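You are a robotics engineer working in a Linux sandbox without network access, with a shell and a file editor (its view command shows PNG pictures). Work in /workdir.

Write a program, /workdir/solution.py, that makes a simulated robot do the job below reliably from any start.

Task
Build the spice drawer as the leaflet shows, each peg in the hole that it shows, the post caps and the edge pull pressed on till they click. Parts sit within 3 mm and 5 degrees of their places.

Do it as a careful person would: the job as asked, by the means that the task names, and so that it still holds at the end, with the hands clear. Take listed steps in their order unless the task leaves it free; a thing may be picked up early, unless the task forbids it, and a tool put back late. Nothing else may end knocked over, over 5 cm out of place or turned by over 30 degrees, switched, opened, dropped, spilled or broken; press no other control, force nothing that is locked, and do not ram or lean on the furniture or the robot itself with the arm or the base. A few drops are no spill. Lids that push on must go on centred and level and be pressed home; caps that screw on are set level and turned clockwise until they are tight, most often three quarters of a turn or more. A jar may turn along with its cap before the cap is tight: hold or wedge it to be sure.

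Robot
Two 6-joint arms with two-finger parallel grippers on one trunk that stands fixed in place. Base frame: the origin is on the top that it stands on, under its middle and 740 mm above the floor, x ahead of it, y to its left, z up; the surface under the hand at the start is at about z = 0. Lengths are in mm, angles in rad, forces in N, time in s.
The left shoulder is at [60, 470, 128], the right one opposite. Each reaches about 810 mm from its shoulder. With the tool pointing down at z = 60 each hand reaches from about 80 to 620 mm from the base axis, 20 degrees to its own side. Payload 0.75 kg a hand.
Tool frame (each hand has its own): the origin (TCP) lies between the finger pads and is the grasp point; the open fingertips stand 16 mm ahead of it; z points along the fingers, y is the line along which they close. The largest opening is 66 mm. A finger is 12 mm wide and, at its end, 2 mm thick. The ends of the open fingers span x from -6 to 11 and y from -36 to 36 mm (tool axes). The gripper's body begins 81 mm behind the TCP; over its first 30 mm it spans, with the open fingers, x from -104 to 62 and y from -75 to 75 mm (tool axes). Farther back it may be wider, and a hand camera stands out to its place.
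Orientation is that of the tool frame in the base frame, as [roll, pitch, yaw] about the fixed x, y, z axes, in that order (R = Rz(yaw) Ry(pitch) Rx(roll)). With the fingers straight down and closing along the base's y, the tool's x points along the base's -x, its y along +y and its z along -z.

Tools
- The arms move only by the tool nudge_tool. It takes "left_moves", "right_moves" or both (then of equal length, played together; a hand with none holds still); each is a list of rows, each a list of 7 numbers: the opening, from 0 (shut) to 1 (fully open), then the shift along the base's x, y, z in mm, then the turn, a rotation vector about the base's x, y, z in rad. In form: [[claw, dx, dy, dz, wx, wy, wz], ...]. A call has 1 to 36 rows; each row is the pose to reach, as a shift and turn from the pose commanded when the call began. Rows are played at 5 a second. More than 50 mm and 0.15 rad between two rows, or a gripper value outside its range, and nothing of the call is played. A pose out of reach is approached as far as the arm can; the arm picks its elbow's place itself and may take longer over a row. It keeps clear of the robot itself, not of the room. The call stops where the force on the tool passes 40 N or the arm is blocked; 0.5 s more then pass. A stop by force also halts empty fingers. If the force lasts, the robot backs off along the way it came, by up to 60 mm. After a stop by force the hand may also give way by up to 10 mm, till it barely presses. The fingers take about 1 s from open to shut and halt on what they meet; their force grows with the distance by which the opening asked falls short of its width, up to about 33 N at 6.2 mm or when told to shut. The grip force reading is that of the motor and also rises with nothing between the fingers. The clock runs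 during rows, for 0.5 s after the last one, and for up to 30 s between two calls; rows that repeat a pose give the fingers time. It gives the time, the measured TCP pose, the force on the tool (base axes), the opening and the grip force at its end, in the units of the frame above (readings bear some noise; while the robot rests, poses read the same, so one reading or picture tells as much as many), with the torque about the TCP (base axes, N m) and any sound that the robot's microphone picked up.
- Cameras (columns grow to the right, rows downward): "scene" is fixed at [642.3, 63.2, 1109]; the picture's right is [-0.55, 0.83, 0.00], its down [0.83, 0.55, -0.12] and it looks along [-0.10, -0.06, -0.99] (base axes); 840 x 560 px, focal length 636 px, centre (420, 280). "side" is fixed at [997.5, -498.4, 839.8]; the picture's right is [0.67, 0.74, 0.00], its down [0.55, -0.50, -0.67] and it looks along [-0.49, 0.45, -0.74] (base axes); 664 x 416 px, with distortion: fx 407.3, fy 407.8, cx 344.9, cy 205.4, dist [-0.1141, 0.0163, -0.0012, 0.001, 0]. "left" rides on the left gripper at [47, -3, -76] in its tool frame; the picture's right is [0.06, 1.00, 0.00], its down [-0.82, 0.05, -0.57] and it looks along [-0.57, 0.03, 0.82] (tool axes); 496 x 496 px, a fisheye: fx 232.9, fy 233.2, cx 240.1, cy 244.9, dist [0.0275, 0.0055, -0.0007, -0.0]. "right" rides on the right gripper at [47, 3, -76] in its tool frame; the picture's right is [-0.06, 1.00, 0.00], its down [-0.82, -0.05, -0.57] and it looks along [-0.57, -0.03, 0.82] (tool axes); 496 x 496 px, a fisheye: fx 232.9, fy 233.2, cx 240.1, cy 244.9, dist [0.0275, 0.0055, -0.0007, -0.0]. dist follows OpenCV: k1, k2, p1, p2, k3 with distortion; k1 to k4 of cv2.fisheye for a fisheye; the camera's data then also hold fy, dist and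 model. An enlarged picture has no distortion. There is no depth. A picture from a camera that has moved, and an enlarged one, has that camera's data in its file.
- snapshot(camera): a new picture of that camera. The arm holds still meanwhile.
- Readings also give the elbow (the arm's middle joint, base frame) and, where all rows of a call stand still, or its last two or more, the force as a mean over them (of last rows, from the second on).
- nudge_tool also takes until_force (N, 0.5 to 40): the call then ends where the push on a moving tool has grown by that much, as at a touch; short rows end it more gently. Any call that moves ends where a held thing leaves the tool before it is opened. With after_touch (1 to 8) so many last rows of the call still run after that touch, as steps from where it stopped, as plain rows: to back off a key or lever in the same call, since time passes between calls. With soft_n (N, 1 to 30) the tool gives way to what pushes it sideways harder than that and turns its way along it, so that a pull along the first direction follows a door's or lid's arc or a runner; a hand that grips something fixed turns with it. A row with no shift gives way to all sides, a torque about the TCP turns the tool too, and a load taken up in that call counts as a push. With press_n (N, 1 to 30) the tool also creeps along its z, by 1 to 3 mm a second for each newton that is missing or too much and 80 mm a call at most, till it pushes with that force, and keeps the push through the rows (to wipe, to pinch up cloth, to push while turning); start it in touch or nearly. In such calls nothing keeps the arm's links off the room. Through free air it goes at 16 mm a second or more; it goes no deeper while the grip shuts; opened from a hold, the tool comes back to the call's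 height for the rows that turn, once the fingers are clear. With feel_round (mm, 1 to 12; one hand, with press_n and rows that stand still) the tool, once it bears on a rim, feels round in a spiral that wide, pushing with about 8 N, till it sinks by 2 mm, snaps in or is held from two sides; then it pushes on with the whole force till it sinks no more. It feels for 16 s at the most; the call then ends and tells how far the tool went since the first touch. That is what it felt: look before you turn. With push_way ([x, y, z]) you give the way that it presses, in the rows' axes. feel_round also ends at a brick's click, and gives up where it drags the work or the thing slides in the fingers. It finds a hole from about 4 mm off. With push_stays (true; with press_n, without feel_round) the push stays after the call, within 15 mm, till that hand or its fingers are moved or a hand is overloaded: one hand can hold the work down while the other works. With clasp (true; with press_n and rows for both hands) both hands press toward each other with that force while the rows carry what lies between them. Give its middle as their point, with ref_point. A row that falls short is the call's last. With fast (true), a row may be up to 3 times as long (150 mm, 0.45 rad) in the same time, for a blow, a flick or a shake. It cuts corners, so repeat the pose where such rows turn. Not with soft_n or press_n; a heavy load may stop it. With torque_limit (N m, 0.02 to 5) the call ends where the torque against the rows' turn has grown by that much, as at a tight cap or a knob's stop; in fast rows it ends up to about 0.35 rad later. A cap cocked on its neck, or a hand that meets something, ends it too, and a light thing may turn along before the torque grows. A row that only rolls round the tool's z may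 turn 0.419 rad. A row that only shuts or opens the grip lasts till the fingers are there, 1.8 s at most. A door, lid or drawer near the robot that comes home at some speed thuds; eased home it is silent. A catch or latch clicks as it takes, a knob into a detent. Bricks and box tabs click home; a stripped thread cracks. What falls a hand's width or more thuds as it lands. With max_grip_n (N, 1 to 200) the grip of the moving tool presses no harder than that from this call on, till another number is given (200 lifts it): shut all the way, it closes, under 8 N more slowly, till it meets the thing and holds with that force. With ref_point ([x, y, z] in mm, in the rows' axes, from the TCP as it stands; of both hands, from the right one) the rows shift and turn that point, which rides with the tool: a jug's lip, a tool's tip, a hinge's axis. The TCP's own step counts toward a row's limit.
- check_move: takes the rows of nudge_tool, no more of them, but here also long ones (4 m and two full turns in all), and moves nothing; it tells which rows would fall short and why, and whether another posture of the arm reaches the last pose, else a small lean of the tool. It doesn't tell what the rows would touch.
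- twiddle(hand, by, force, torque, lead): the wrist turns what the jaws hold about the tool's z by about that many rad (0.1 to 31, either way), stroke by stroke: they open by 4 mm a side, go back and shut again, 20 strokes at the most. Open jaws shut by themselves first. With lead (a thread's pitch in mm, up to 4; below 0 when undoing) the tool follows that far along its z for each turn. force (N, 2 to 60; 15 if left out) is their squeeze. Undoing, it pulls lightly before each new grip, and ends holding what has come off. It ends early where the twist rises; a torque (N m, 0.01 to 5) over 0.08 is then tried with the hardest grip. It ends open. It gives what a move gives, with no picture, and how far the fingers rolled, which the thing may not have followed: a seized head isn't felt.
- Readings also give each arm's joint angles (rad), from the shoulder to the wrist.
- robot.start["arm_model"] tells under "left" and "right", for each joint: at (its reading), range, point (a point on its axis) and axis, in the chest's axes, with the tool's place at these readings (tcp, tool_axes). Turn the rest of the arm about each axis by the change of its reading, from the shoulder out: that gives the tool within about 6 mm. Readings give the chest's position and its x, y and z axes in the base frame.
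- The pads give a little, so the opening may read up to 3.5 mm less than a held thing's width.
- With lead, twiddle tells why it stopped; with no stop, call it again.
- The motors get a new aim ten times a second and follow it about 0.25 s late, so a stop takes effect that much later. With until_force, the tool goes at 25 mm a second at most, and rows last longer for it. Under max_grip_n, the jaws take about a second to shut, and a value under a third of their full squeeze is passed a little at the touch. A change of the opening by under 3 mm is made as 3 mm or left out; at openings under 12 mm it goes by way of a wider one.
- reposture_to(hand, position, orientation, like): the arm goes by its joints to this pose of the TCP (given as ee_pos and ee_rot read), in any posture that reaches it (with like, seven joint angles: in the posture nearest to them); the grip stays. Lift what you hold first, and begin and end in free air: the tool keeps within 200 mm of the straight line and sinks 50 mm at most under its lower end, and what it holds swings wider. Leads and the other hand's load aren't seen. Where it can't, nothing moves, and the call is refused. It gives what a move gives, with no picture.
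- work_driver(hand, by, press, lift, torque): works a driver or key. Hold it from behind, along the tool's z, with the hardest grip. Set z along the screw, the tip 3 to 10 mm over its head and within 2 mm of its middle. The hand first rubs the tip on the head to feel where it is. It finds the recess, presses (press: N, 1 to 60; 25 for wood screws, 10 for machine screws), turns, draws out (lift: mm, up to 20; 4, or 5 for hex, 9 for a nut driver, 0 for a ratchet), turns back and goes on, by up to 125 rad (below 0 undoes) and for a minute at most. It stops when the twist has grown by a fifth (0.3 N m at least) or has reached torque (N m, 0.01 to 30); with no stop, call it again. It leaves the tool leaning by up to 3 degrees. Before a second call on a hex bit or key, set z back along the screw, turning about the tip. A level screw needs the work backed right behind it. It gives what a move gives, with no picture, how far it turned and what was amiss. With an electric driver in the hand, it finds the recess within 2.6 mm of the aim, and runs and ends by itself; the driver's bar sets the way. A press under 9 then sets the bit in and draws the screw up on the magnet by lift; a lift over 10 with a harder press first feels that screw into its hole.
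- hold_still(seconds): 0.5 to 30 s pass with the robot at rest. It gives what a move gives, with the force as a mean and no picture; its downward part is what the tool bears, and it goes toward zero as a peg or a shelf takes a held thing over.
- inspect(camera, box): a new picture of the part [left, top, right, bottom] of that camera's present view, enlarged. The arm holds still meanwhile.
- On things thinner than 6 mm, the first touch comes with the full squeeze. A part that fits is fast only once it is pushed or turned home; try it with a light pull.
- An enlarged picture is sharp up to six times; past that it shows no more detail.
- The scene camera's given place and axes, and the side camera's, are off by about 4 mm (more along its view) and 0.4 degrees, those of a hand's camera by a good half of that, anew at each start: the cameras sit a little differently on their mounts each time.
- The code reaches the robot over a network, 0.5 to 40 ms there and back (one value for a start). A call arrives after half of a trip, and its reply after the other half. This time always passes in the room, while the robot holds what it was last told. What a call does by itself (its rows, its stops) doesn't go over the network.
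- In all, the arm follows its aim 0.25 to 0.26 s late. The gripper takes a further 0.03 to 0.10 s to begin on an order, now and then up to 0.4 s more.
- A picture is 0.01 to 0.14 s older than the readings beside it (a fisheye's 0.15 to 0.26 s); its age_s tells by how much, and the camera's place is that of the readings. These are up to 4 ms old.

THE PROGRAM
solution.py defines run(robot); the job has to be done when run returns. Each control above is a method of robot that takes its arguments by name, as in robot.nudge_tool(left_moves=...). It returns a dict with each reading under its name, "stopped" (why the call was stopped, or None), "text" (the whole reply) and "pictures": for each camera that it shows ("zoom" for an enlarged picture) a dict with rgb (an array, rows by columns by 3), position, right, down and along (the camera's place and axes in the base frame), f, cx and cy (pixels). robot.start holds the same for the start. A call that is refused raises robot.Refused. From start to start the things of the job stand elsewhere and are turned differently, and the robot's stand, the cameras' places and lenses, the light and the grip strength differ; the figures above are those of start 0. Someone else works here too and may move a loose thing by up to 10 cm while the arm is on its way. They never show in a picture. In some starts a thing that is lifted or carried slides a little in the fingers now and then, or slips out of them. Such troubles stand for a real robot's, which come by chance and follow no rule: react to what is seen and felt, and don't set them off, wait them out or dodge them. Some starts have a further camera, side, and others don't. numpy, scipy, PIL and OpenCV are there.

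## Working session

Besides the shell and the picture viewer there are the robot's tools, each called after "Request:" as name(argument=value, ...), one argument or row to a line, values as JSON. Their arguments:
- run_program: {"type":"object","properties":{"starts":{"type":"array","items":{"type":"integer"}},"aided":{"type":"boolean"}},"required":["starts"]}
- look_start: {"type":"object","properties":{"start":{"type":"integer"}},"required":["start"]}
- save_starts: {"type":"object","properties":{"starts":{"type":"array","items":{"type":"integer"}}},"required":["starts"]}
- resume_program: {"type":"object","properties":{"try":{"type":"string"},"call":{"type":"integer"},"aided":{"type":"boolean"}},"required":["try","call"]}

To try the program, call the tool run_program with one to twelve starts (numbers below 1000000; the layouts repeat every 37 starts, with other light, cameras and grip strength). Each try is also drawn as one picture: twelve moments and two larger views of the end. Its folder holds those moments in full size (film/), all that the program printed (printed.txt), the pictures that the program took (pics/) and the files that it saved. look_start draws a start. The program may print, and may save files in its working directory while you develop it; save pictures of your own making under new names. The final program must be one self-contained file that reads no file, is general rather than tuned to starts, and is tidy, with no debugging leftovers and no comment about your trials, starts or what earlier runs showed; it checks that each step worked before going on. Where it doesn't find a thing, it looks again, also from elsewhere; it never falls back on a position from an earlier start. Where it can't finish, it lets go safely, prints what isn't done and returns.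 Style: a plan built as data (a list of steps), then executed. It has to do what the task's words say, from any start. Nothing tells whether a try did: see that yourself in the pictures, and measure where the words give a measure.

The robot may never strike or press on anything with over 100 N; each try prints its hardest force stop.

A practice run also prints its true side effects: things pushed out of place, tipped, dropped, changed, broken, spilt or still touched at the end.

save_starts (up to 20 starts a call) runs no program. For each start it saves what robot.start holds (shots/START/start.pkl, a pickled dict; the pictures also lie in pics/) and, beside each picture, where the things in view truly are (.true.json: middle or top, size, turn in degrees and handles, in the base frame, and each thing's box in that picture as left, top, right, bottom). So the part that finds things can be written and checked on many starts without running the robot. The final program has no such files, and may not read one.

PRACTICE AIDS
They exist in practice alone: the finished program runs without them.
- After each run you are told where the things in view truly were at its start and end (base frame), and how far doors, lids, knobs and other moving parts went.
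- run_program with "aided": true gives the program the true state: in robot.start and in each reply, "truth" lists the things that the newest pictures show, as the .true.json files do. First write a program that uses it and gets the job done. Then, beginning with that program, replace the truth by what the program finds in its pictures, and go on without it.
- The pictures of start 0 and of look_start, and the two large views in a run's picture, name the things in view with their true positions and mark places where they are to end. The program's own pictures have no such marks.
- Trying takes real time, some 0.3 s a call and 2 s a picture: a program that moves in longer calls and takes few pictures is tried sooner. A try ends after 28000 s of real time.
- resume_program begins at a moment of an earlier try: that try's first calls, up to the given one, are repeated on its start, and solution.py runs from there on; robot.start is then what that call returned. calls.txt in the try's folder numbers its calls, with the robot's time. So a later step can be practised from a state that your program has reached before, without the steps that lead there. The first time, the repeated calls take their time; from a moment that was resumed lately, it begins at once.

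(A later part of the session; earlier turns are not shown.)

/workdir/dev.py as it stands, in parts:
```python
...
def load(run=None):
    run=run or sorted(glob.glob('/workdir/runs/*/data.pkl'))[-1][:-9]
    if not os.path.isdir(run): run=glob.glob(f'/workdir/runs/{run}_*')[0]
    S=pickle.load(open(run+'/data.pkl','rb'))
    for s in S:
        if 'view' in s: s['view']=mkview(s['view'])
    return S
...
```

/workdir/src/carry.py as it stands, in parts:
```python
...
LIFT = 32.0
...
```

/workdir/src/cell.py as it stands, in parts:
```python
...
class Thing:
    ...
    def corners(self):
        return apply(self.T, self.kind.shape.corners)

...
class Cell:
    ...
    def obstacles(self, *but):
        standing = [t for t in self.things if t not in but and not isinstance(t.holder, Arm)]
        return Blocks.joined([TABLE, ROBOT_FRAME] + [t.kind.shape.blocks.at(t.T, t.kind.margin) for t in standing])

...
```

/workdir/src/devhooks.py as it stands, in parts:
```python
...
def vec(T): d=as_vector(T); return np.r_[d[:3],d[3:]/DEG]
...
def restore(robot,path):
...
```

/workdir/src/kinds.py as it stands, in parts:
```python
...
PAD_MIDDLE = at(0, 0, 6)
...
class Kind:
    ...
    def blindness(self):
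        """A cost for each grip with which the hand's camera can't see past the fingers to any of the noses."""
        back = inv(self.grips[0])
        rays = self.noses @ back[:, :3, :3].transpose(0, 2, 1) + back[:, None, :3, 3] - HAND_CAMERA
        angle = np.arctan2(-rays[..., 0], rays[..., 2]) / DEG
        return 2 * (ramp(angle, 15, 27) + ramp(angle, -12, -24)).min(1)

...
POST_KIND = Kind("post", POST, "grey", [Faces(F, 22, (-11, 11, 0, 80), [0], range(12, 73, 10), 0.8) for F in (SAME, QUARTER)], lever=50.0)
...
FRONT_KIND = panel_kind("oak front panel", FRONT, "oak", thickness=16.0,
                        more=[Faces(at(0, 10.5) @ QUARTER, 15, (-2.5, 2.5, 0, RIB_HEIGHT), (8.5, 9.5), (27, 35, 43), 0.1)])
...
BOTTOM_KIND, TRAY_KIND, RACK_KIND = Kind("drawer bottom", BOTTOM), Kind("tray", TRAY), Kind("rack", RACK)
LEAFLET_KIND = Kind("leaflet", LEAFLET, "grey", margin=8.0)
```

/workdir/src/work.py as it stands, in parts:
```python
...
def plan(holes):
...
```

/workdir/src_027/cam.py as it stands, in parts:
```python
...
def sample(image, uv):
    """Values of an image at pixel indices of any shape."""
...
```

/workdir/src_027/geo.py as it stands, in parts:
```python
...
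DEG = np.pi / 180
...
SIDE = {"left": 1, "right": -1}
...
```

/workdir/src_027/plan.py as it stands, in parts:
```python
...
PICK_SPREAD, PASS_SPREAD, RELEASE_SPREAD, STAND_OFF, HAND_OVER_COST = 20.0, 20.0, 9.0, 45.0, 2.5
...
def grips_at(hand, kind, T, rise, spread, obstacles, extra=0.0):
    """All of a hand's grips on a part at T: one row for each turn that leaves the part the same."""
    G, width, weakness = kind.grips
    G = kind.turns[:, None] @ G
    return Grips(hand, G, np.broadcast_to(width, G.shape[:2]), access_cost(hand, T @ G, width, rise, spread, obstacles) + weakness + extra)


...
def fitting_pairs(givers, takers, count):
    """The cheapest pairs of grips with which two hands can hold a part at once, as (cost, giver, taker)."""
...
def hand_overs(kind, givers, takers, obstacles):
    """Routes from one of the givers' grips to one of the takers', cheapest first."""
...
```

Request:
resume_program(
  try="030_start41",
  call=169,
)

```text
start 41: the program ran to its end; ended at 414 s after 80 calls; force stops 0; side effects: none; picture: runs/033_start41/film.png
truly, at the start (base frame, mm): drawer bottom middle [530.0, -11.0, 11.0], turned 82.0 degrees; corner post middle [410.0, 194.0, 52.0], turned 90.0 degrees; corner post middle [410.0, 248.0, 52.0], turned 90.0 degrees; corner post middle [410.0, 302.0, 52.0], turned 90.0 degrees; corner post middle [410.0, 356.0, 52.0], turned 90.0 degrees; jar peg middle [671.0, 181.0, 34.0], turned -162.0 degrees; jar peg middle [480.0, 248.0, 41.0], turned 90.0 degrees; jar peg middle [480.0, 302.0, 41.0], turned 90.0 degrees; jar peg middle [549.0, 436.0, 34.0], turned -15.0 degrees; short divider middle [625.0, -410.0, 36.0], turned 90.0 degrees; short divider middle [625.0, -260.0,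 36.0], turned 90.0 degrees; long divider middle [572.0, -335.0, 36.0], turned 90.0 degrees; plain side panel middle [525.0, -335.0, 44.0], turned 90.0 degrees; ribbed side panel middle [477.0, -335.0, 44.0], turned 90.0 degrees; back panel middle [427.0, -335.0, 44.0], turned 90.0 degrees; oak front panel middle [289.0, -324.0, 41.0], turned 161.0 degrees
truly, at the end (base frame, mm): drawer bottom middle [504.0, -12.0, 11.0], turned 66.0 degrees; corner post middle [459.0, 149.0, 55.0], turned -114.0 degrees; corner post middle [410.0, 248.0, 52.0], turned 90.0 degrees; corner post middle [550.0, -173.0, 55.0], turned 66.0 degrees; corner post middle [656.0, 60.0, 55.0], turned 156.0 degrees; jar peg middle [671.0, 181.0, 34.0], turned -162.0 degrees; jar peg middle [480.0, 248.0, 41.0], turned 90.0 degrees; jar peg middle [480.0, 302.0, 41.0], turned 90.0 degrees; jar peg middle [549.0, 436.0, 34.0], turned -15.0 degrees; short divider middle [625.0, -410.0, 36.0], turned 90.0 degrees; short divider middle [625.0, -260.0, 36.0], turned 90.0 degrees; long divider middle [572.0, -335.0, 36.0], turned 90.0 degrees; plain side panel middle [525.0, -335.0, 44.0], turned 90.0 degrees; ribbed side panel middle [477.0, -335.0, 44.0], turned 90.0 degrees; back panel middle [427.0, -335.0, 44.0], turned 90.0 degrees; oak front panel middle [289.0, -324.0, 41.0], turned 161.0 degrees
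```

```bash
cd /workdir && grep -v "^right_\|^chest\|^left_\(elb\|joint\|ee\|tor\)" runs/033_start41/log.txt | cut -c1-200
```

```text
 route 3.8 [553.7 310.3  27.1] [('l', array([ 4.4,  0. , 11.8]), 'h0 p0.26 r0')]
  #1 hand left drawer 0.92/47 cap 0.83/258 [-0.4  0.   0.1 -0.  -0.  -0.1] cam [ 0.5  0.6  0.7 -0.  -0.2 -0. ]
  #2 hand left drawer 0.90/16 cap 0.84/261 [ 0.  -0.   0.1 -0.1 -0.  -0. ] cam [-0.1  0.4  0.3  0.1  0.   0.1]
  closed l 27.6 off [-0.6  0.5 -1.   0.   0.1 -0.2] F 33.5
   miss l [-0.4 -0.1  3.5] [ -1. -10.   6.  -0.  -8.  -2.]
  #3 hand left drawer 0.87/445 cap 0.75/404 [-0.4 -0.   0.5 -0.1  0.5 -0.1] cam [ 0.4  0.4  0.9  0.  -0.  -0. ]
   look [ 0.7 -0.2 20.7] tilt [-0.1  0.6 -0. ] F [ 0.6 -1.2  0.8] call 184
corner [-0.7 -0.7  0. ]
   near [-2.7 -3.8 15.6] tilt [ 7.1 -6.9  0.1] F [ 2.1 -2.7  0.5] call 185
   down [-4.2 -3.1  7.5] tilt [ 7.3 -7.1 -0.1] F [ 2.6 -1.1  0.7] call 186
   pull [10.4  3.4 10. ] tilt [ 6.9 -7.3 -0.9] F [-8.5  2.4  4.3] call 187
   level [11.8  6.2  9.8] tilt [-0.4  0.1 -0.8] F [-7.5  3.7  4.7] call 188
   back [-1.7  0.5  1.6] tilt [ 0.1  0.3 -0.2] F [ 3.7 -3.1 -0.5] call 189
   lifted [1.1 0.2 8.8] tilt [ 0.1 -0.1  0.4] F [-0.1 -0.3 -2.1] call 191
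  #4 hand left drawer 0.92/390 cap 0.73/442 [-0.2 -0.   0.2 -0.1  0.4 -0.1] post 0.95/113 [-1.1 -0.5  0.  -0.1  0.4 -0.1] cam [ 0.4  0.8  0.4  0.2 -0.1  0. ]
   lowered [ 0.9 -0.3  8.2] tilt [-0.2 -0.8 -0.2] F [ 2.4 -2.8  7.8] call 194
   force 5 True [ 0.3 -0.2  8.2] tilt [-0.3 -1.  -0.2] F [ 2.6 -1.7 10.6] call 195
   force 10 True [-0.4 -0.2  8.2] tilt [-0.3 -0.8 -0.3] F [ 2.  -2.1 12.5] call 196
   force 10 True [-0.4 -0.2  8.2] tilt [-0.3 -0.8 -0.4] F [ 0.4 -1.  10.8] call 197
time: 361.2
left_wrist_force: [0.4, -1.0, 10.8]
left_mean force: [0.36, -0.58, 11.24]
left_width: 27.6
left_grasp_force: 33.2
left joints allow a turn about the tool's z of: [3.316, -2.618]
  #5 hand left drawer 0.88/436 cap 0.75/426 [-0.2 -0.   0.2 -0.1  0.4 -0.1] cam [-1.3  0.2  0.   0.1  0.2  0.1]
   look [-0.5 -1.   8.5] tilt [-0.2 -0.3 -0.3] F [ 0.4 -1.  10.8] call 199
   lifted [-0.5 -0.5  6.4] tilt [ 0.  -0.  -0.3] F [-1.8  2.8  0.1] call 201
  #6 hand left drawer 0.88/391 cap 0.74/445 [-0.1 -0.   0.1 -0.1  0.1 -0.1] post 0.94/111 [-1.  -0.3 -0.  -0.1  0.4 -0.1] cam [ 1.4  0.8  0.3  0.  -0.2 -0.2]
   lowered [-0.4 -0.3  1.6] tilt [ 0.  -0.1 -0.3] F [-0.7 -0.2  5.8] call 204
   force 5 True [-0.5 -0.2  1.5] tilt [-0.1 -0.1 -0. ] F [-0.4 -0.3 10.2] call 205
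   force 10 True [-1.  -0.1  1.4] tilt [0.  0.2 0.1] F [-0.8  0.  12. ] call 206
   force 15 True [-0.2 -0.1  1.3] tilt [0.1 0.4 0.1] F [-2.7  0.9 16.3] call 207
   force 20 True [-0.4 -0.4  0.4] tilt [-0.   0.6 -0.2] F [ 0.6 -1.2 19.5] call 208
   force 20 True [-0.4 -0.4  0.4] tilt [-0.   0.6 -0.2] F [ 0.4 -1.5 19.7] call 209
time: 372.5
left_wrist_force: [0.4, -1.5, 19.7]
left_mean force: [-0.19, -1.5, 19.69]
left_width: 27.6
left_grasp_force: 32.8
left joints allow a turn about the tool's z of: [3.316, -2.618]
  #7 hand left drawer 0.87/439 cap 0.75/392 [-0.1 -0.   0.2 -0.1  0.4 -0. ] cam [ 0.7 -0.4  0.3 -0.1 -0.1 -0.1]
   look [-0.5  0.   0.3] tilt [-0.2  0.9 -0.2] F [ 0.4 -1.5 19.7] call 211
   lifted [-0.8 -0.6  4.9] tilt [ 0.2  0.5 -0.2] F [ 0.8 -1.1 -2.9] call 213
  #8 hand left drawer 0.91/386 cap 0.73/420 [-0.1 -0.   0.1 -0.1  0.4 -0. ] post 0.94/106 [-1.5 -0.3  0.  -0.5  1.1 -0.1] cam [ 0.5  1.   0.2  0.2 -0.1  0. ]
   lowered [-1.7 -0.4  0.7] tilt [ 0.1  0.2 -0.1] F [ 4.  -3.1  0.3] call 216
   force 5 True [-1.9 -0.2  0.4] tilt [0.  0.  0.2] F [ 1.4 -2.2 -0.2] call 217
   force 10 True [-1.4 -0.2  0.3] tilt [-0.   0.4  0. ] F [-1.4  1.3  6.1] call 218
   force 15 True [-0.5 -0.1  0.2] tilt [-0.   0.9 -0. ] F [-2.5  0.1 13.4] call 219
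   force 20 True [-0.4 -0.1  0.1] tilt [0.  0.9 0.1] F [-1.9  0.1 21. ] call 220
   force 25 True [-0.4 -0.1  0.1] tilt [0.  1.  0.1] F [-2.7  0.1 21.6] call 221
   force 30 True [-0.4 -0.   0.1] tilt [0.  1.2 0.1] F [-1.7 -0.1 26.7] call 222
   force 30 True [-0.4  0.   0.1] tilt [0.1 1.2 0.1] F [-2.2  0.4 26.7] call 223
time: 387.3
left_wrist_force: [-2.2, 0.4, 26.7]
left_mean force: [-1.48, -0.11, 26.72]
left_width: 27.6
left_grasp_force: 32.7
left joints allow a turn about the tool's z of: [3.316, -2.618]
  #9 hand left drawer 0.87/433 cap 0.76/378 [-0.  -0.   0.1 -0.1  0.3  0. ] cam [ 0.3  0.3 -0.1  0.  -0.2 -0. ]
   look [-0.5  0.   0.4] tilt [-0.1  1.5  0.1] F [-2.2  0.4 26.7] call 225
   lifted [-1.6 -0.2  6.2] tilt [-0.1  0.3  0.1] F [ 4.7 -3.4 -1. ] call 227
  #10 hand left drawer 0.92/388 cap 0.72/421 [-0.1 -0.   0.1 -0.1  0.1 -0. ] post 0.93/107 [-1.2 -0.4  0.  -0.1  1.3 -0.1] cam [ 0.5  1.   0.2  0.2 -0.   0.1]
   lowered [-2.  -0.5  0.9] tilt [ 0.1 -0.1  0. ] F [0.9 0.2 4.8] call 230
   force 5 True [-2.1 -0.5  0.8] tilt [0.1 0.1 0. ] F [-0.5  0.1  7.3] call 231
   force 10 True [-0.7 -0.5  0.7] tilt [ 0.1  0.6 -0.1] F [-1.8  0.7  9.9] call 232
   force 15 True [-0.4 -0.4  0.6] tilt [0.  0.8 0. ] F [-2.2  0.7 16.7] call 233
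   force 20 True [-0.3 -0.4  0.5] tilt [-0.1  0.7  0. ] F [-1.6 -0.4 22.5] call 234
   force 25 True [-0.5 -0.2  0.6] tilt [0.  0.8 0.1] F [-0.4  0.  21.5] call 235
   force 30 True [-0.4 -0.2  0.5] tilt [0.  0.8 0.1] F [-1.3 -0.4 27.8] call 236
   force 35 True [-0.6  0.1  0.5] tilt [0.  1.  0.1] F [-0.6 -1.2 30. ] call 237
   force 36 True [-0.7  0.   0.4] tilt [0.  1.1 0.1] F [ 0.4 -0.9 32. ] call 238
   force 36 True [-0.5  0.3  0.2] tilt [0.1 1.1 0.1] F [-1.1 -0.8 32.5] call 239
time: 404.8
left_wrist_force: [-1.1, -0.8, 32.5]
left_width: 27.6
left_grasp_force: 33.1
left joints allow a turn about the tool's z of: [3.316, -2.618]
  #11 hand left drawer 0.88/430 cap 0.77/372 [-0.2 -0.6  0.5 -0.1  0.7  0.2] cam [-0.2 -0.   0.   0.   0.   0. ]
   look [-0.9 -0.6  0.7] tilt [-0.   1.9  0.4] F [-1.1 -0.8 32.5] call 241
   lifted [-2.5 -0.4  5.8] tilt [-0.2  0.4  0.2] F [ 2.  -1.7 -1.4] call 243
  #12 hand left drawer 0.92/380 cap 0.72/417 [-0.2 -0.1  0.3  0.   0.4  0. ] post 0.96/110 [-1.  -0.4  0.   0.3  0.8 -0.1] cam [ 0.3  0.8  0.3  0.2 -0.   0.1]
   lowered [-1.8 -0.8  1. ] tilt [-0.   0.2 -0.1] F [-1.4  0.4  4.9] call 246
```

```bash
cd /workdir && ./py - <<'EOF'
import cv2,numpy as np
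ims=[cv2.imread('runs/033_start41/seen/%03d.jpg'%i) for i in (4,6,7,8,10,12)]
ims=[i[:,-640:] for i in ims]
h=min(i.shape[0] for i in ims)
cv2.imwrite('v/a.jpg',np.vstack([np.hstack([i[:h] for i in ims[:3]]),np.hstack([i[:h] for i in ims[3:]])]))
EOF
```

```text
(no output)
```

View /workdir/v/a.jpg

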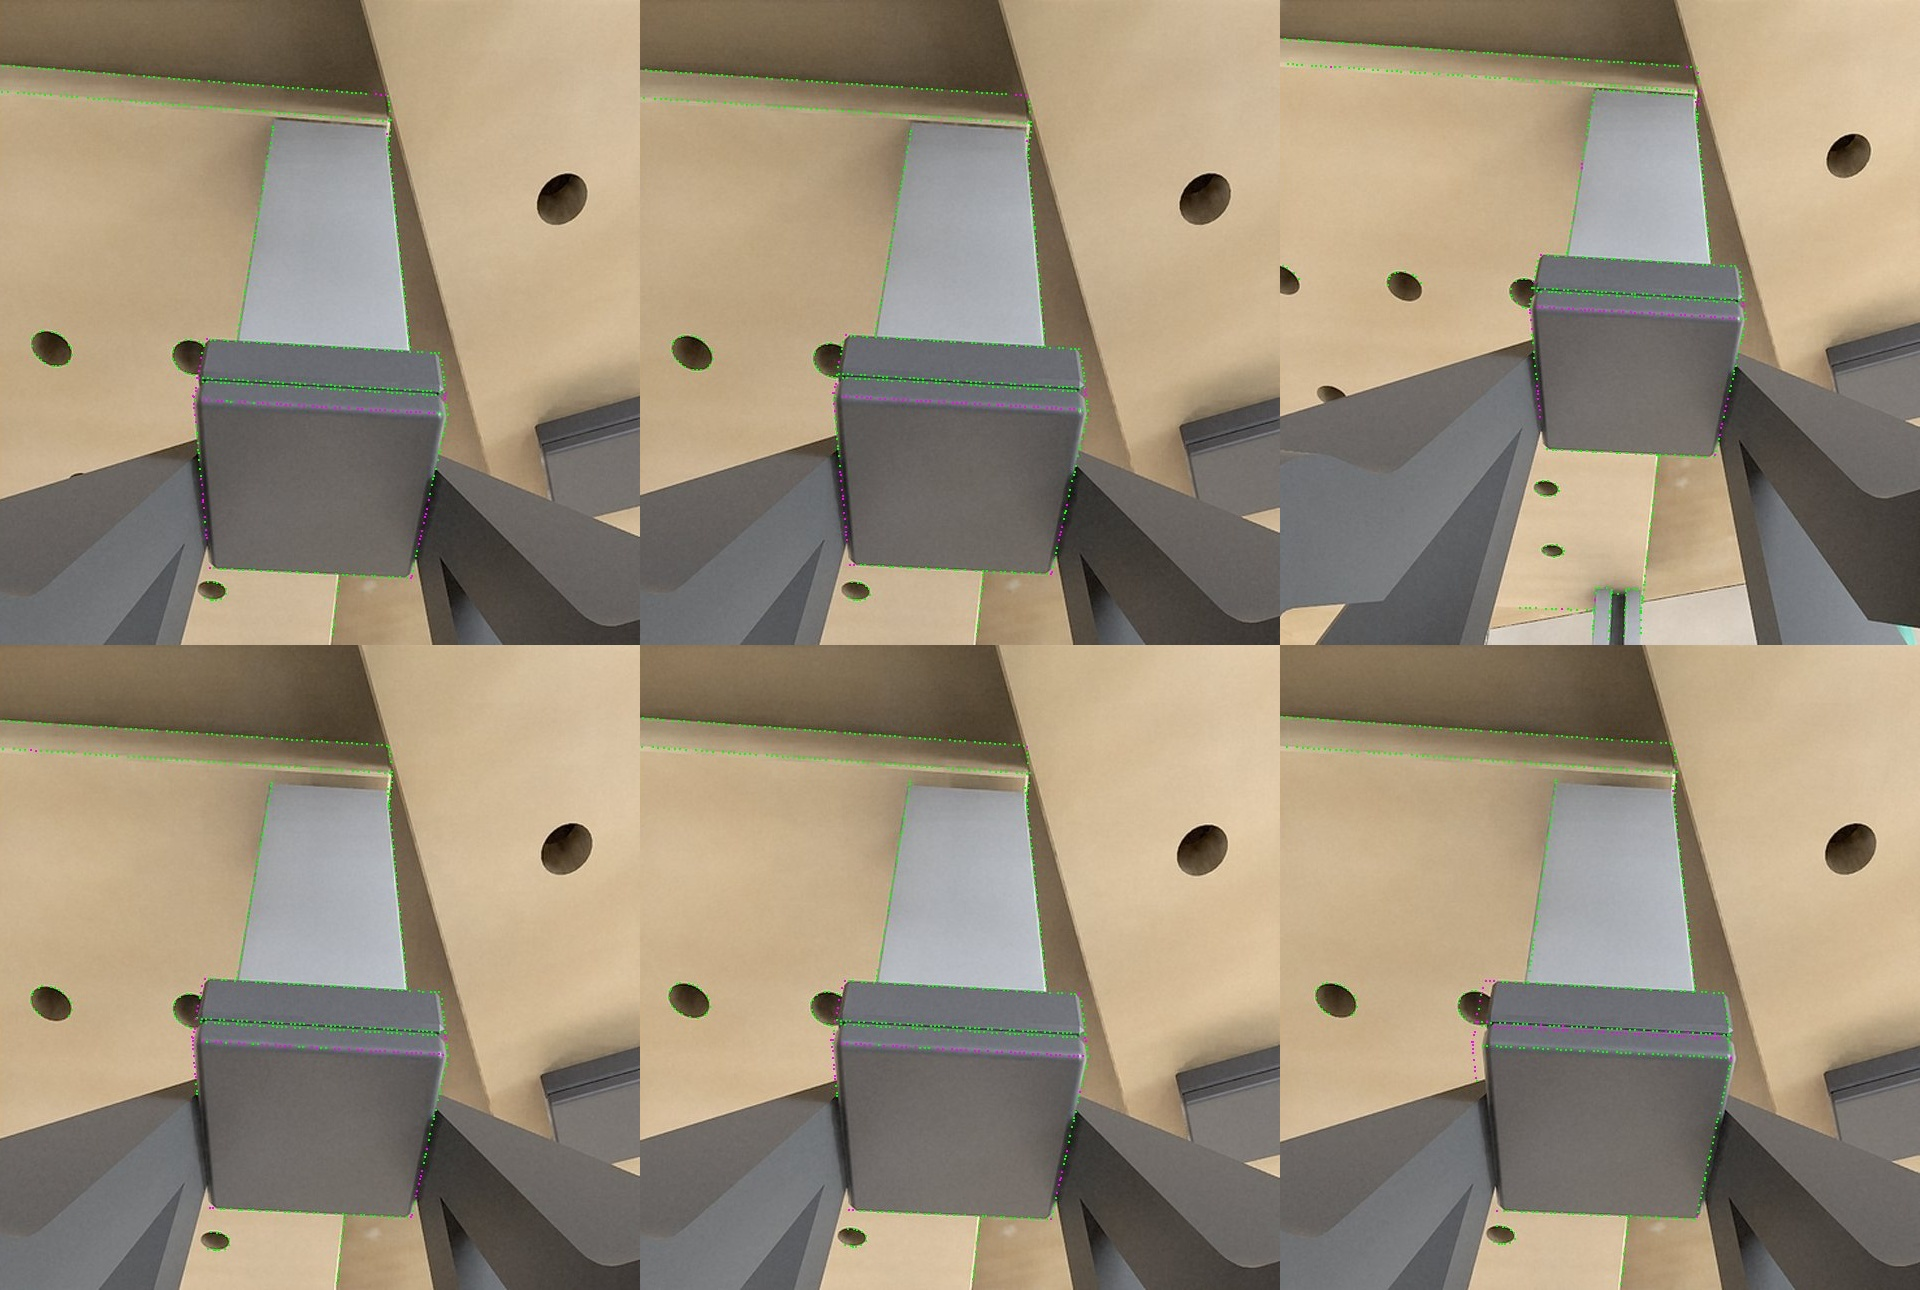

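```bash
cd /workdir && ./py - <<'EOF'
from rp import *
for f in sorted(glob.glob('runs/*/cp_00.pkl')):
    try:
        cell,ex=restore(None,f)
    except Exception as e: print(f,e); continue
    print(f[5:-10],[(t.kind.name[:5],vec(t.T)[[0,1,5]].round().tolist()) for t in cell.things if t.kind in(BOTTOM_KIND,TRAY_KIND,RACK_KIND,LEAFLET_KIND)])
rows={}
for d in glob.glob('shots/*'):
    s=int(os.path.basename(d))
    fs=glob.glob(d+'/pics/*scene*.true.json')
    if not fs: continue
    T=json.load(open(fs[0])); T=T if isinstance(T,list) else T.get('things',T)
    rows[s%37]=(s,T)
print(len(rows)); print(rows[0][1][0])
for k,(s,T) in sorted(rows.items()):
    g=lambda n:[x for x in T if n in x['name']]
    f=lambda x:'(%d,%d,%d|%d)'%(*x['centre'],x.get('turn',x.get('yaw_deg',x.get('turn_deg',0))))
    print(s,'board',*map(f,g('drawer bottom')),'oak',*map(f,g('oak')),'pegs',*[f(x) for x in g('peg') if x['centre'][2]<38],'post',*map(f,sorted(g('post'),key=lambda x:x['centre'][1])[:1]))
EOF
grep -h "tray 0\.\|rack 0\." runs/02[3-9]*/log.txt runs/030*/log.txt | grep -o "\(tray\|rack\) 0\.[0-9]*/[0-9]*" | sort | uniq -c | sort -rn | head -30 | tr '\n' ' '
```

```text
runs/020_start0/cp_00.pkl 'now'
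runs/023_start0/cp_00.pkl 'now'
027_start1 [('drawe', [518.0, -40.0, 3.0]), ('leafl', [334.0, 12.0, -5.0]), ('rack', [531.0, -338.0, -0.0]), ('tray', [516.0, 272.0, 0.0])]
027_start2 [('drawe', [506.0, -2.0, 4.0]), ('leafl', [296.0, 18.0, 2.0]), ('rack', [527.0, -337.0, 0.0]), ('tray', [512.0, 273.0, 0.0])]
029_start38 [('drawe', [510.0, -33.0, 3.0]), ('leafl', [330.0, 14.0, -5.0]), ('rack', [521.0, -331.0, -0.0]), ('tray', [509.0, 279.0, -0.0])]
029_start39 [('drawe', [510.0, -6.0, 4.0]), ('leafl', [291.0, 13.0, 2.0]), ('rack', [533.0, -341.0, 0.0]), ('tray', [515.0, 270.0, 0.0])]
029_start40 [('drawe', [505.0, 24.0, 1.0]), ('leafl', [285.0, 64.0, -5.0]), ('rack', [528.0, -280.0, 0.0]), ('tray', [510.0, 336.0, 0.0])]
030_start39 [('drawe', [510.0, -6.0, 4.0]), ('leafl', [291.0, 13.0, 2.0]), ('rack', [533.0, -341.0, 0.0]), ('tray', [515.0, 270.0, 0.0])]
030_start40 [('drawe', [505.0, 24.0, 1.0]), ('leafl', [285.0, 64.0, -5.0]), ('rack', [528.0, -280.0, 0.0]), ('tray', [509.0, 336.0, 0.0])]
030_start41 [('drawe', [533.0, -3.0, -8.0]), ('leafl', [306.0, 19.0, 2.0]), ('rack', [527.0, -327.0, -0.0]), ('tray', [513.0, 283.0, -0.0])]
37
{'name': 'drawer bottom', 'centre': [489.0, -21.0, 11.0], 'size': [280.0, 240.0, 22.0], 'yaw': 89.0, 'tilt': 0, 'foot_top_z': [0.0, 22.0], 'box': [322, 153, 532, 355]}
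0 board (489,-21,11|0) oak (372,-335,44|0) pegs (304,250,34|0) (619,429,34|0) post (401,197,52|0)
1 board (512,-37,11|0) oak (287,-360,11|0) pegs (499,483,34|0) (583,140,34|0) post (410,194,52|0)
2 board (504,0,11|0) oak (372,-335,44|0) pegs (666,59,34|0) (258,272,34|0) post (410,194,52|0)
3 board (503,19,11|0) oak (292,-322,11|0) pegs (483,205,34|0) (670,172,34|0) post (407,249,52|0)
4 board (530,-11,11|0) oak (289,-324,41|0) pegs (671,181,34|0) (549,436,34|0) post (410,194,52|0)
5 board (499,-16,11|0) oak (372,-335,44|0) pegs (671,-71,34|0) (360,448,34|0) post (409,199,52|0)
6 board (535,-14,11|0) oak (372,-335,44|0) pegs (513,441,34|0) (374,415,34|0) post (410,194,52|0)
7 board (520,-22,11|0) oak (281,-405,35|0) pegs (672,-92,34|0) (333,209,34|0) post (407,204,52|0)
8 board (487,-64,11|0) oak (307,-447,41|0) pegs (658,51,34|0) (378,376,34|0) post (410,144,52|0)
9 board (524,-83,11|0) oak (372,-385,44|0) pegs (507,368,34|0) (344,62,34|0) post (410,144,52|0)
10 board (516,-38,11|0) oak (372,-335,44|0) pegs (676,243,34|0) (327,339,34|0) post (410,194,52|0)
11 board (479,-62,11|0) oak (372,-385,44|0) pegs (654,-120,34|0) (651,50,34|0) post (405,147,52|0)
12 board (499,-3,11|0) oak (372,-335,44|0) pegs (220,316,34|0) (335,393,34|0) post (410,194,52|0)
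13 board (481,-38,11|0) oak (287,-327,41|0) pegs (509,443,34|0) (224,252,34|0) post (410,194,52|0)
14 board (493,-1,11|0) oak (286,-335,41|0) pegs (651,133,34|0) (225,273,34|0) post (405,200,52|0)
15 board (450,-88,11|0) oak (322,-385,44|0) pegs (622,55,34|0) (226,198,34|0) post (360,144,52|0)
16 board (490,-52,11|0) oak (372,-385,44|0) pegs (642,-37,34|0) (322,183,34|0) post (410,144,52|0)
17 board (493,-23,11|0) oak (372,-335,44|0) pegs (685,110,34|0) (464,476,34|0) post (410,194,52|0)
18 board (478,-45,11|0) oak (314,-393,35|0) pegs (628,-83,34|0) (682,263,34|0) post (410,194,52|0)
19 board (498,-59,11|0) oak (372,-385,44|0) pegs (334,264,34|0) (663,55,34|0) post (410,144,52|0)
20 board (532,-59,11|0) oak (211,-445,35|0) pegs (528,427,34|0) (338,241,34|0) post (410,144,52|0)
21 board (453,-67,11|0) oak (322,-385,44|0) pegs (617,71,34|0) (175,171,34|0) post (350,155,52|0)
22 board (452,-69,11|0) oak (197,-428,35|0) pegs (385,376,34|0) (288,399,34|0) post (360,144,52|0)
23 board (477,-12,11|0) oak (250,-367,35|0) pegs (585,490,34|0) (636,23,34|0) post (405,199,52|0)
24 board (487,-64,11|0) oak (372,-385,44|0) pegs (222,248,34|0) (661,380,34|0) post (410,144,52|0)
25 board (461,-82,11|0) oak (322,-385,44|0) pegs (528,92,34|0) (200,325,34|0) post (360,144,52|0)
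26 board (538,-14,11|0) oak (372,-335,44|0) pegs (429,438,34|0) (289,277,34|0) post (410,194,52|0)
27 board (525,48,11|0) oak (267,-362,35|0) pegs (386,502,34|0) (573,475,34|0) post (410,244,52|0)
28 board (490,1,11|0) oak (284,-394,35|0) pegs (681,-30,34|0) (328,270,34|0) post (400,205,52|0)
29 board (478,-14,11|0) oak (372,-335,44|0) pegs (196,386,34|0) (683,280,34|0) post (410,194,52|0)
30 board (486,-59,11|0) oak (372,-385,44|0) pegs (670,17,34|0) (173,161,34|0) post (408,144,52|0)
31 board (500,-70,11|0) oak (372,-385,44|0) pegs (648,-99,34|0) (413,374,34|0) post (410,144,52|0)
32 board (500,-38,11|0) oak (372,-335,44|0) pegs (328,379,34|0) (521,476,34|0) post (410,194,52|0)
33 board (480,-31,11|0) oak (224,-394,35|0) pegs (642,78,34|0) (274,292,34|0) post (408,192,52|0)
34 board (488,-78,11|0) oak (372,-385,44|0) pegs (676,-19,34|0) (643,69,34|0) post (410,144,52|0)
35 board (491,61,11|0) oak (284,-280,41|0) pegs (530,233,34|0) (686,367,34|0) post (410,294,52|0)
36 board (496,-40,11|0) oak (291,-389,40|0) pegs (413,433,34|0) (664,98,34|0) post (403,191,52|0)
      1 tray 0.98/47       1 tray 0.98/25       1 tray 0.97/254       1 tray 0.94/374       1 tray 0.93/88       1 tray 0.93/358       1 tray 0.93/259       1 tray 0.93/133       1 tray 0.92/409       1 tray 0.90/32       1 tray 0.89/36       1 tray 0.89/346       1 tray 0.89/151       1 tray 0.89/143       1 tray 0.88/64       1 tray 0.88/367       1 tray 0.88/242       1 tray 0.88/217       1 tray 0.87/201       1 tray 0.87/195       1 tray 0.86/131       1 tray 0.85/41       1 tray 0.84/202       1 tray 0.83/25       1 tray 0.82/157       1 tray 0.79/64       1 tray 0.78/157       1 tray 0.51/22       1 tray 0.21/153       1 rack 0.80/92 
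```

```bash
cd /workdir && ./py - <<'EOF'
from rp import *
for s in (4,8,13,14,35,36,7,18,1,3):
    T=json.load(open(glob.glob('shots/%d/pics/*scene*.true.json'%s)[0])); T=T if isinstance(T,list) else T.get('things',T)
    print(s,[x for x in T if 'oak' in x['name']])
cell,ex=restore(None,'runs/030_start41/cp_00.pkl')
print([(vec(t.T),t.corners.min(0),t.corners.max(0)) for t in cell.things if t.kind is FRONT_KIND])
ims=[]
for s in (4,8,13,36):
    T=json.load(open(glob.glob('shots/%d/pics/*scene*.true.json'%s)[0])); T=T if isinstance(T,list) else T.get('things',T)
    b=[x for x in T if 'oak' in x['name']][0]['box']; im=cv2.imread(glob.glob('shots/%d/pics/*scene.png'%s)[0]); c=((b[0]+b[2])//2,max(90,(b[1]+b[3])//2))
    ims.append(cv2.resize(im[c[1]-90:c[1]+90,c[0]-90:c[0]+90],None,fx=2.5,fy=2.5,interpolation=cv2.INTER_CUBIC))
cv2.imwrite('v/a.jpg',np.hstack(ims))
EOF
head -36 runs/030_start41/log.txt | cut -c1-220; tail -20 runs/027_start1/log.txt | cut -c1-200
```

```text
4 [{'name': 'oak front panel', 'centre': [289.0, -324.0, 41.0], 'size': [245.0, 21.0, 70.0], 'yaw': 161.0, 'tilt': 3, 'foot_top_z': [0.0, 82.0], 'box': [170, 144, 216, 284]}]
8 [{'name': 'oak front panel', 'centre': [307.0, -447.0, 41.0], 'size': [245.0, 21.0, 70.0], 'yaw': -137.0, 'tilt': 4, 'foot_top_z': [0.0, 83.0], 'box': [168, 46, 255, 180]}]
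13 [{'name': 'oak front panel', 'centre': [287.0, -327.0, 41.0], 'size': [245.0, 21.0, 70.0], 'yaw': 166.0, 'tilt': 3, 'foot_top_z': [0.0, 82.0], 'box': [182, 231, 245, 346]}]
14 [{'name': 'oak front panel', 'centre': [286.0, -335.0, 41.0], 'size': [245.0, 21.0, 70.0], 'yaw': 14.0, 'tilt': 3, 'foot_top_z': [0.0, 82.0], 'box': [178, 223, 274, 305]}]
35 [{'name': 'oak front panel', 'centre': [284.0, -280.0, 41.0], 'size': [245.0, 21.0, 70.0], 'yaw': 30.0, 'tilt': 3, 'foot_top_z': [0.0, 81.0], 'box': [127, 184, 238, 274]}]
36 [{'name': 'oak front panel', 'centre': [291.0, -389.0, 40.0], 'size': [245.0, 21.0, 70.0], 'yaw': -127.0, 'tilt': 4, 'foot_top_z': [0.0, 81.0], 'box': [342, 3, 373, 137]}]
7 [{'name': 'oak front panel', 'centre': [281.0, -405.0, 35.0], 'size': [245.0, 21.0, 70.0], 'yaw': -92.0, 'tilt': 0, 'foot_top_z': [0.0, 70.0], 'box': [86, 190, 246, 248]}]
18 [{'name': 'oak front panel', 'centre': [314.0, -393.0, 35.0], 'size': [245.0, 21.0, 70.0], 'yaw': -67.0, 'tilt': 0, 'foot_top_z': [0.0, 70.0], 'box': [92, 163, 238, 266]}]
1 [{'name': 'oak front panel', 'centre': [287.0, -360.0, 11.0], 'size': [245.0, 21.0, 70.0], 'yaw': -97.0, 'tilt': 90, 'foot_top_z': [0.0, 21.0], 'box': [105, 172, 257, 222]}]
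3 [{'name': 'oak front panel', 'centre': [292.0, -322.0, 11.0], 'size': [245.0, 21.0, 70.0], 'yaw': -98.0, 'tilt': 90, 'foot_top_z': [0.0, 21.0], 'box': [193, 316, 301, 419]}]
[(array([ 294.5, -312.9,    6.3,   -4.3,   -0.3,  160.5]), array([ 174.7, -359.2,   -0. ]), array([ 410.8, -266.2,   82.2]))]
   miss l [-0.9  0.2  5.7] [ 15.  -3. -17. -17.  10.   7.]
   miss r [ 0.1 -0.9 10.5] [-32.   7. -41.  36.  28. -25.]
  #1 fit 0.66/606 [304.9  18.8  -0.    0.5 -28.8   1.6]
  #2 fit 0.70/553 [305.5  19.3  -0.    0.5 -29.    2. ]
  #3 fit 0.76/2091 [ 527.  -326.5    9.     0.    -0.    -0.1]
  #4 above back 0.89/314 [ 0.5 -0.   0.   0.   0.   0. ] err[ 2.5  8.1 -0. ] ribbed 0.79/309 [ 0.2 -0.  -0.   0.   0.  -0. ] err[ 2.5  8.4 -0. ] plain 0.93/235 [-0.2  0.1  0.  -0.1 -0.  -0. ] err[ 1.9  8.2 -0. ] long 0.7
  #5 fit 0.75/1439 [513.2 283.3  19.    0.   -0.   -0.1]
  #6 fit 0.54/1253 [513.2 229.5  19.    0.   -0.   -0. ]
  #7 fit 0.46/1460 [513.2 337.6  19.    0.   -0.   -0.1]
  #8 above cap 0.65/122 [ 0.9  0.2 -0.  -0.   0.   0.2] cap 0.65/122 [ 0.4  0.1 -0.  -0.   0.  -0. ] cap 0.70/121 [ 0.4  0.1 -0.  -0.   0.   0. ] cap 0.75/121 [ 0.2 -0.1 -0.   0.   0.   0.1] post 0.88/110 [-0.2  0.1  0. 
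  #9 fit 0.82/402 [ 291.8 -314.5    0.    -4.3   -0.3  160.5]
  #10 fit 0.58/361 [ 311.4 -321.9    0.1    1.4   -1.4  158.9]
  #11 fit 0.18/586 [ 268.2 -338.5    8.    21.1  116.   115.9]
  ribs oak front panel [ -0.  -10.1]
  #12 fit 0.69/121 [552.8 444.6  12.    0.   -0.4  -0. ]
  #13 fit 0.76/107 [674.1 188.6  12.    0.1  -0.1   0. ]
  #14 fit 0.69/121 [552.8 444.6  12.    0.1  -0.4  -0. ]
mount [ 0.9  1.3 -4.1  0.   0.   0. ] 0.941772399295758
  #15 cal drawer 0.84/249
  cal 0.85 [11.2 -0.9 -4.7 -0.8 -2.5  1.8] [ 0.2 -0.5 -0.2 -0.1 -0.  -0. ]
  #16 cal drawer 0.92/225
  cal 0.92 [ 1.2  0.1 -0.3 -0.   0.3 -0. ] [ 0.3  0.3 -0.   0.1  0.  -0.1]
  #17 cal drawer 0.94/164
  cal 0.89 [-0.2 -0.8  0.6 -0.  -0.3 -0.2] [ 0.  -0.6  0.3 -0.  -0.1 -0. ]
  #18 cal drawer 0.93/214
  cal 0.93 [-0.1  0.2  0.4  0.1  0.1  0.2] [-0.1  0.2  0.2  0.1  0.   0.1]
mount [-1.1  0.6  0.4  0.  -0.   0. ] 0.9196133276586648
  #19 cal drawer 0.81/227
  cal 0.81 [ 6.   5.7  8.1  0.5  1.2 -6.1] [ 0.8  1.6  0.2  0.3 -0.1 -0.1]
  #20 cal drawer 0.83/190
  cal 0.78 [ 0.7  1.3 -0.3 -0.2 -0.1 -0.6] [ 0.5 -0.  -0.6 -0.  -0.1 -0.2]
  #21 cal drawer 0.82/155
  cal 0.82 [ 1.9  1.6 -0.8  0.6  0.   0.2] [ 1.3  1.8 -0.1  0.5 -0.2 -0. ]
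  #22 cal drawer 0.80/197
  cal 0.77 [-2.2 -1.8  1.2 -0.1  0.3  0.1] [-1.9 -1.3  1.2 -0.1  0.3  0.1]
== checkpoint 00 call 40 robot time 78.1 real 80 cpu 21
  #55 hand left drawer 0.88/69 post 0.94/442 [-0.  -0.6  0.  -0.2  0.1  0.1] cam [-0.2  0.5  0.4  0.2 -0.  -0.1]
  closed l 21.3 off [ 0.4  0.4 -0.6 -0.2  0.3  0.2] F 31.0
   miss l [ 0.8 -0.9  5.3] [  1.  -8.   3.   1. -11.  -2.]
  #56 hand left drawer 0.90/218 post 0.77/470 [-0.6 -0.2  0.2 -0.5 -0.1  0.5] cam [ 0.4 -0.7  0.1 -0.3 -0.3 -0.2]
   look [ 1.6 -1.6 25.3] tilt [-0.4 -0.9 -0.4] F [-0.6  1.   0.8] call 233
   near [-0.5  0.6 17.4] tilt [ 0.1 -0.2 -0.3] F [ 0.2 -0.4  0.2] call 234
   rub [ 0.1 -0.4 12.7] tilt [-0.1 -0.1  0.1] F [ 0.5 -1.3  2.6] call 235
   rub [0.7 0.9 8.5] tilt [ 0.3 -0.2 -0.1] F [-0.9  1.6 -2.6] call 236
   home [1.  1.2 0.1] tilt [-0.2 -0.6 -0.4] F [ 1.8 -2.  10.6] call 237
  #57 hand left drawer 0.84/244 post 0.90/352 [ 0.4 -1.2 -0.3  0.3 -0.1  0.5] cam [-0.4  1.1  1.4  0.6  0.2  0. ]
  #58 above drawer 0.92/513 [ 0.  0.  0.  0.  0. -0.]
== checkpoint 07 call 244 robot time 428.9 real 466 cpu 33
STEP 7 post [ 108. -128.]
Traceback (most recent call last):
  File "solution.py", line 2039, in run
    arm=fetch(cell,step); job=Fitting(cell,arm,step)
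  File "solution.py", line 1722, in fetch
    raise Trouble(f"no way to get a {step.kind.name} to its place")
<run_path>.Trouble: no way to get a post to its place
```

View /workdir/v/a.jpg

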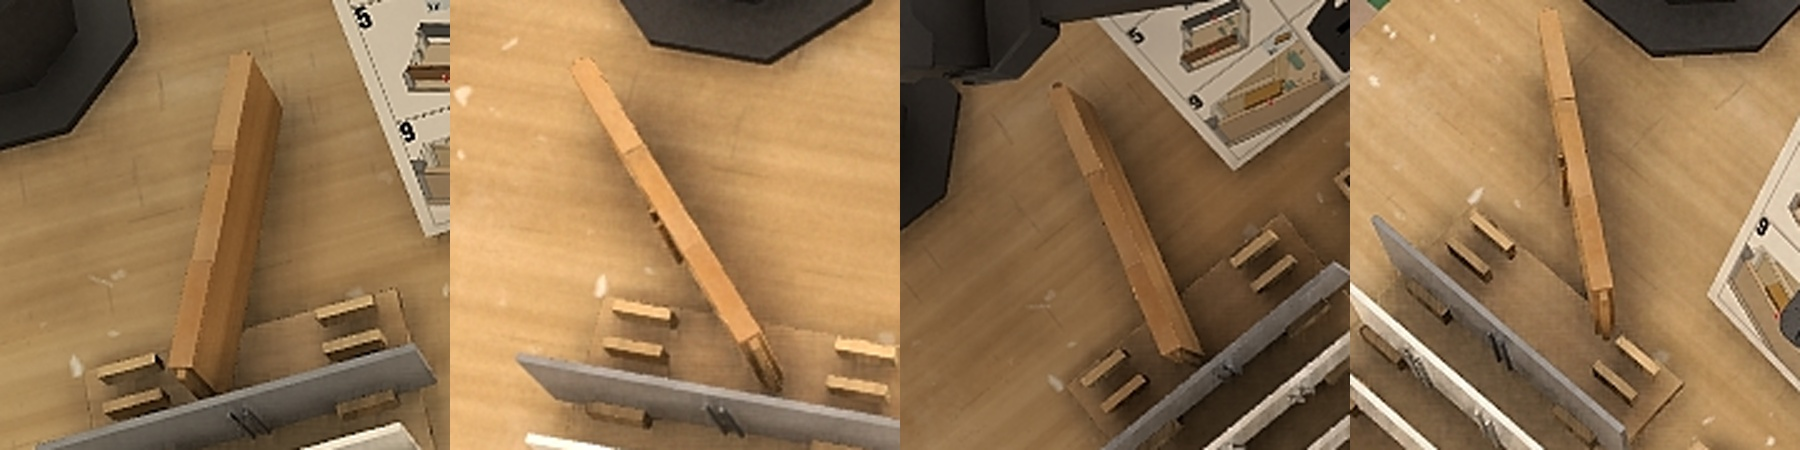

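```bash
cd /workdir && cat > /tmp/r.py <<'EOF'
from rp import *
cell,ex=restore(None,'runs/027_start1/cp_07.pkl'); step=plan(ex['holes'])[7]
goal=cell.board.T@step.place
ends={h:grips_at(h,step.kind,goal,step.rise,RELEASE_SPREAD,cell.obstacles(),step.kind.blindness()) for h in SIDE}
part=[t for t in cell.things if t.kind is POST_KIND and not t.fitted][0]; ob=cell.obstacles(part)
print(vec(goal),vec(part.T))
starts={h:grips_at(h,step.kind,part.T,LIFT,PICK_SPREAD,ob) for h in SIDE}
d=lambda G:('z%.0f h%.0f p%.0f r%d'%((G@PAD_MIDDLE)[2,3],np.arctan2(G[1,2],G[0,2])/DEG,np.arccos(-G[2,2])/DEG,G[2,0]>0))
for nm,S in (('end',ends),('start',starts)):
  for h in SIDE:
    g=S[h][0]; ok=np.isfinite(g.cost); print(nm,h,ok.sum())
    import collections
    c=collections.defaultdict(list)
    for G,k in zip(g.G[ok],g.cost[ok]): c[' '.join(d(G).split()[1:3])].append((round(k,1),int((G@PAD_MIDDLE)[2,3])))
    print({k:(min(v),min(z for _,z in v),max(z for _,z in v)) for k,v in c.items()})
gi=starts['left'][0].sample(220); ta=ends['right'][0].sample(220)
p=fitting_pairs(gi,ta,24); print(len(p),[(round(c,1),d(a.G),d(b.G)) for c,a,b in p[:8]])
t=time.time(); print([r.cost for r in hand_overs(step.kind,gi,ta,ob)],time.time()-t)
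EOF
./py /tmp/r.py
```

```text
[ 632.7 -163.1   22.1   -0.     0.     2.8] [415.7 244.9  19.   -0.1  -0.    0.2]
end left 0
{}
end right 47
{'h0 p45': ((np.float64(0.3), 32), 22, 72), 'h0 p38': ((np.float64(0.0), 32), 22, 72), 'h0 p30': ((np.float64(1.0), 32), 22, 72), 'h0 p52': ((np.float64(0.6), 42), 32, 72), 'h0 p60': ((np.float64(1.0), 52), 52, 72), 'h0 p68': ((np.float64(2.3), 72), 61, 72)}
start left 273
{'h180 p0': ((np.float64(0.0), 22), 12, 62), 'h180 p8': ((np.float64(0.0), 22), 12, 72), 'h0 p8': ((np.float64(0.0), 22), 12, 72), 'h180 p15': ((np.float64(0.0), 22), 22, 72), 'h180 p23': ((np.float64(0.0), 22), 22, 72), 'h180 p30': ((np.float64(0.0), 32), 22, 72), 'h180 p38': ((np.float64(1.0), 22), 22, 42), 'h0 p23': ((np.float64(0.1), 31), 22, 72), 'h0 p15': ((np.float64(0.0), 32), 22, 72), 'h0 p30': ((np.float64(0.3), 52), 42, 72), 'h-90 p0': ((np.float64(0.0), 22), 12, 62), 'h-90 p8': ((np.float64(0.0), 22), 12, 72), 'h90 p8': ((np.float64(0.0), 22), 12, 72), 'h-90 p15': ((np.float64(0.0), 22), 22, 72), 'h-90 p23': ((np.float64(0.0), 22), 22, 72), 'h-90 p30': ((np.float64(0.0), 22), 22, 72), 'h-90 p38': ((np.float64(0.0), 22), 22, 72), 'h-90 p45': ((np.float64(0.0), 32), 22, 72), 'h-90 p52': ((np.float64(0.1), 22), 22, 72), 'h90 p38': ((np.float64(0.0), 42), 22, 72), 'h90 p30': ((np.float64(0.0), 22), 22, 72), 'h90 p23': ((np.float64(0.0), 22), 22, 72), 'h90 p15': ((np.float64(0.0), 22), 22, 72), 'h-90 p60': ((np.float64(0.2), 32), 32, 72), 'h90 p45': ((np.float64(1.4), 72), 32, 72), 'h-90 p68': ((np.float64(0.3), 42), 42, 72), 'h-90 p75': ((np.float64(0.6), 52), 52, 72), 'h-90 p82': ((np.float64(1.0), 72), 62, 72), 'h-90 p90': ((np.float64(1.6), 72), 72, 72)}
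start right 0
{}
0 []
[] 0.13665127754211426
```

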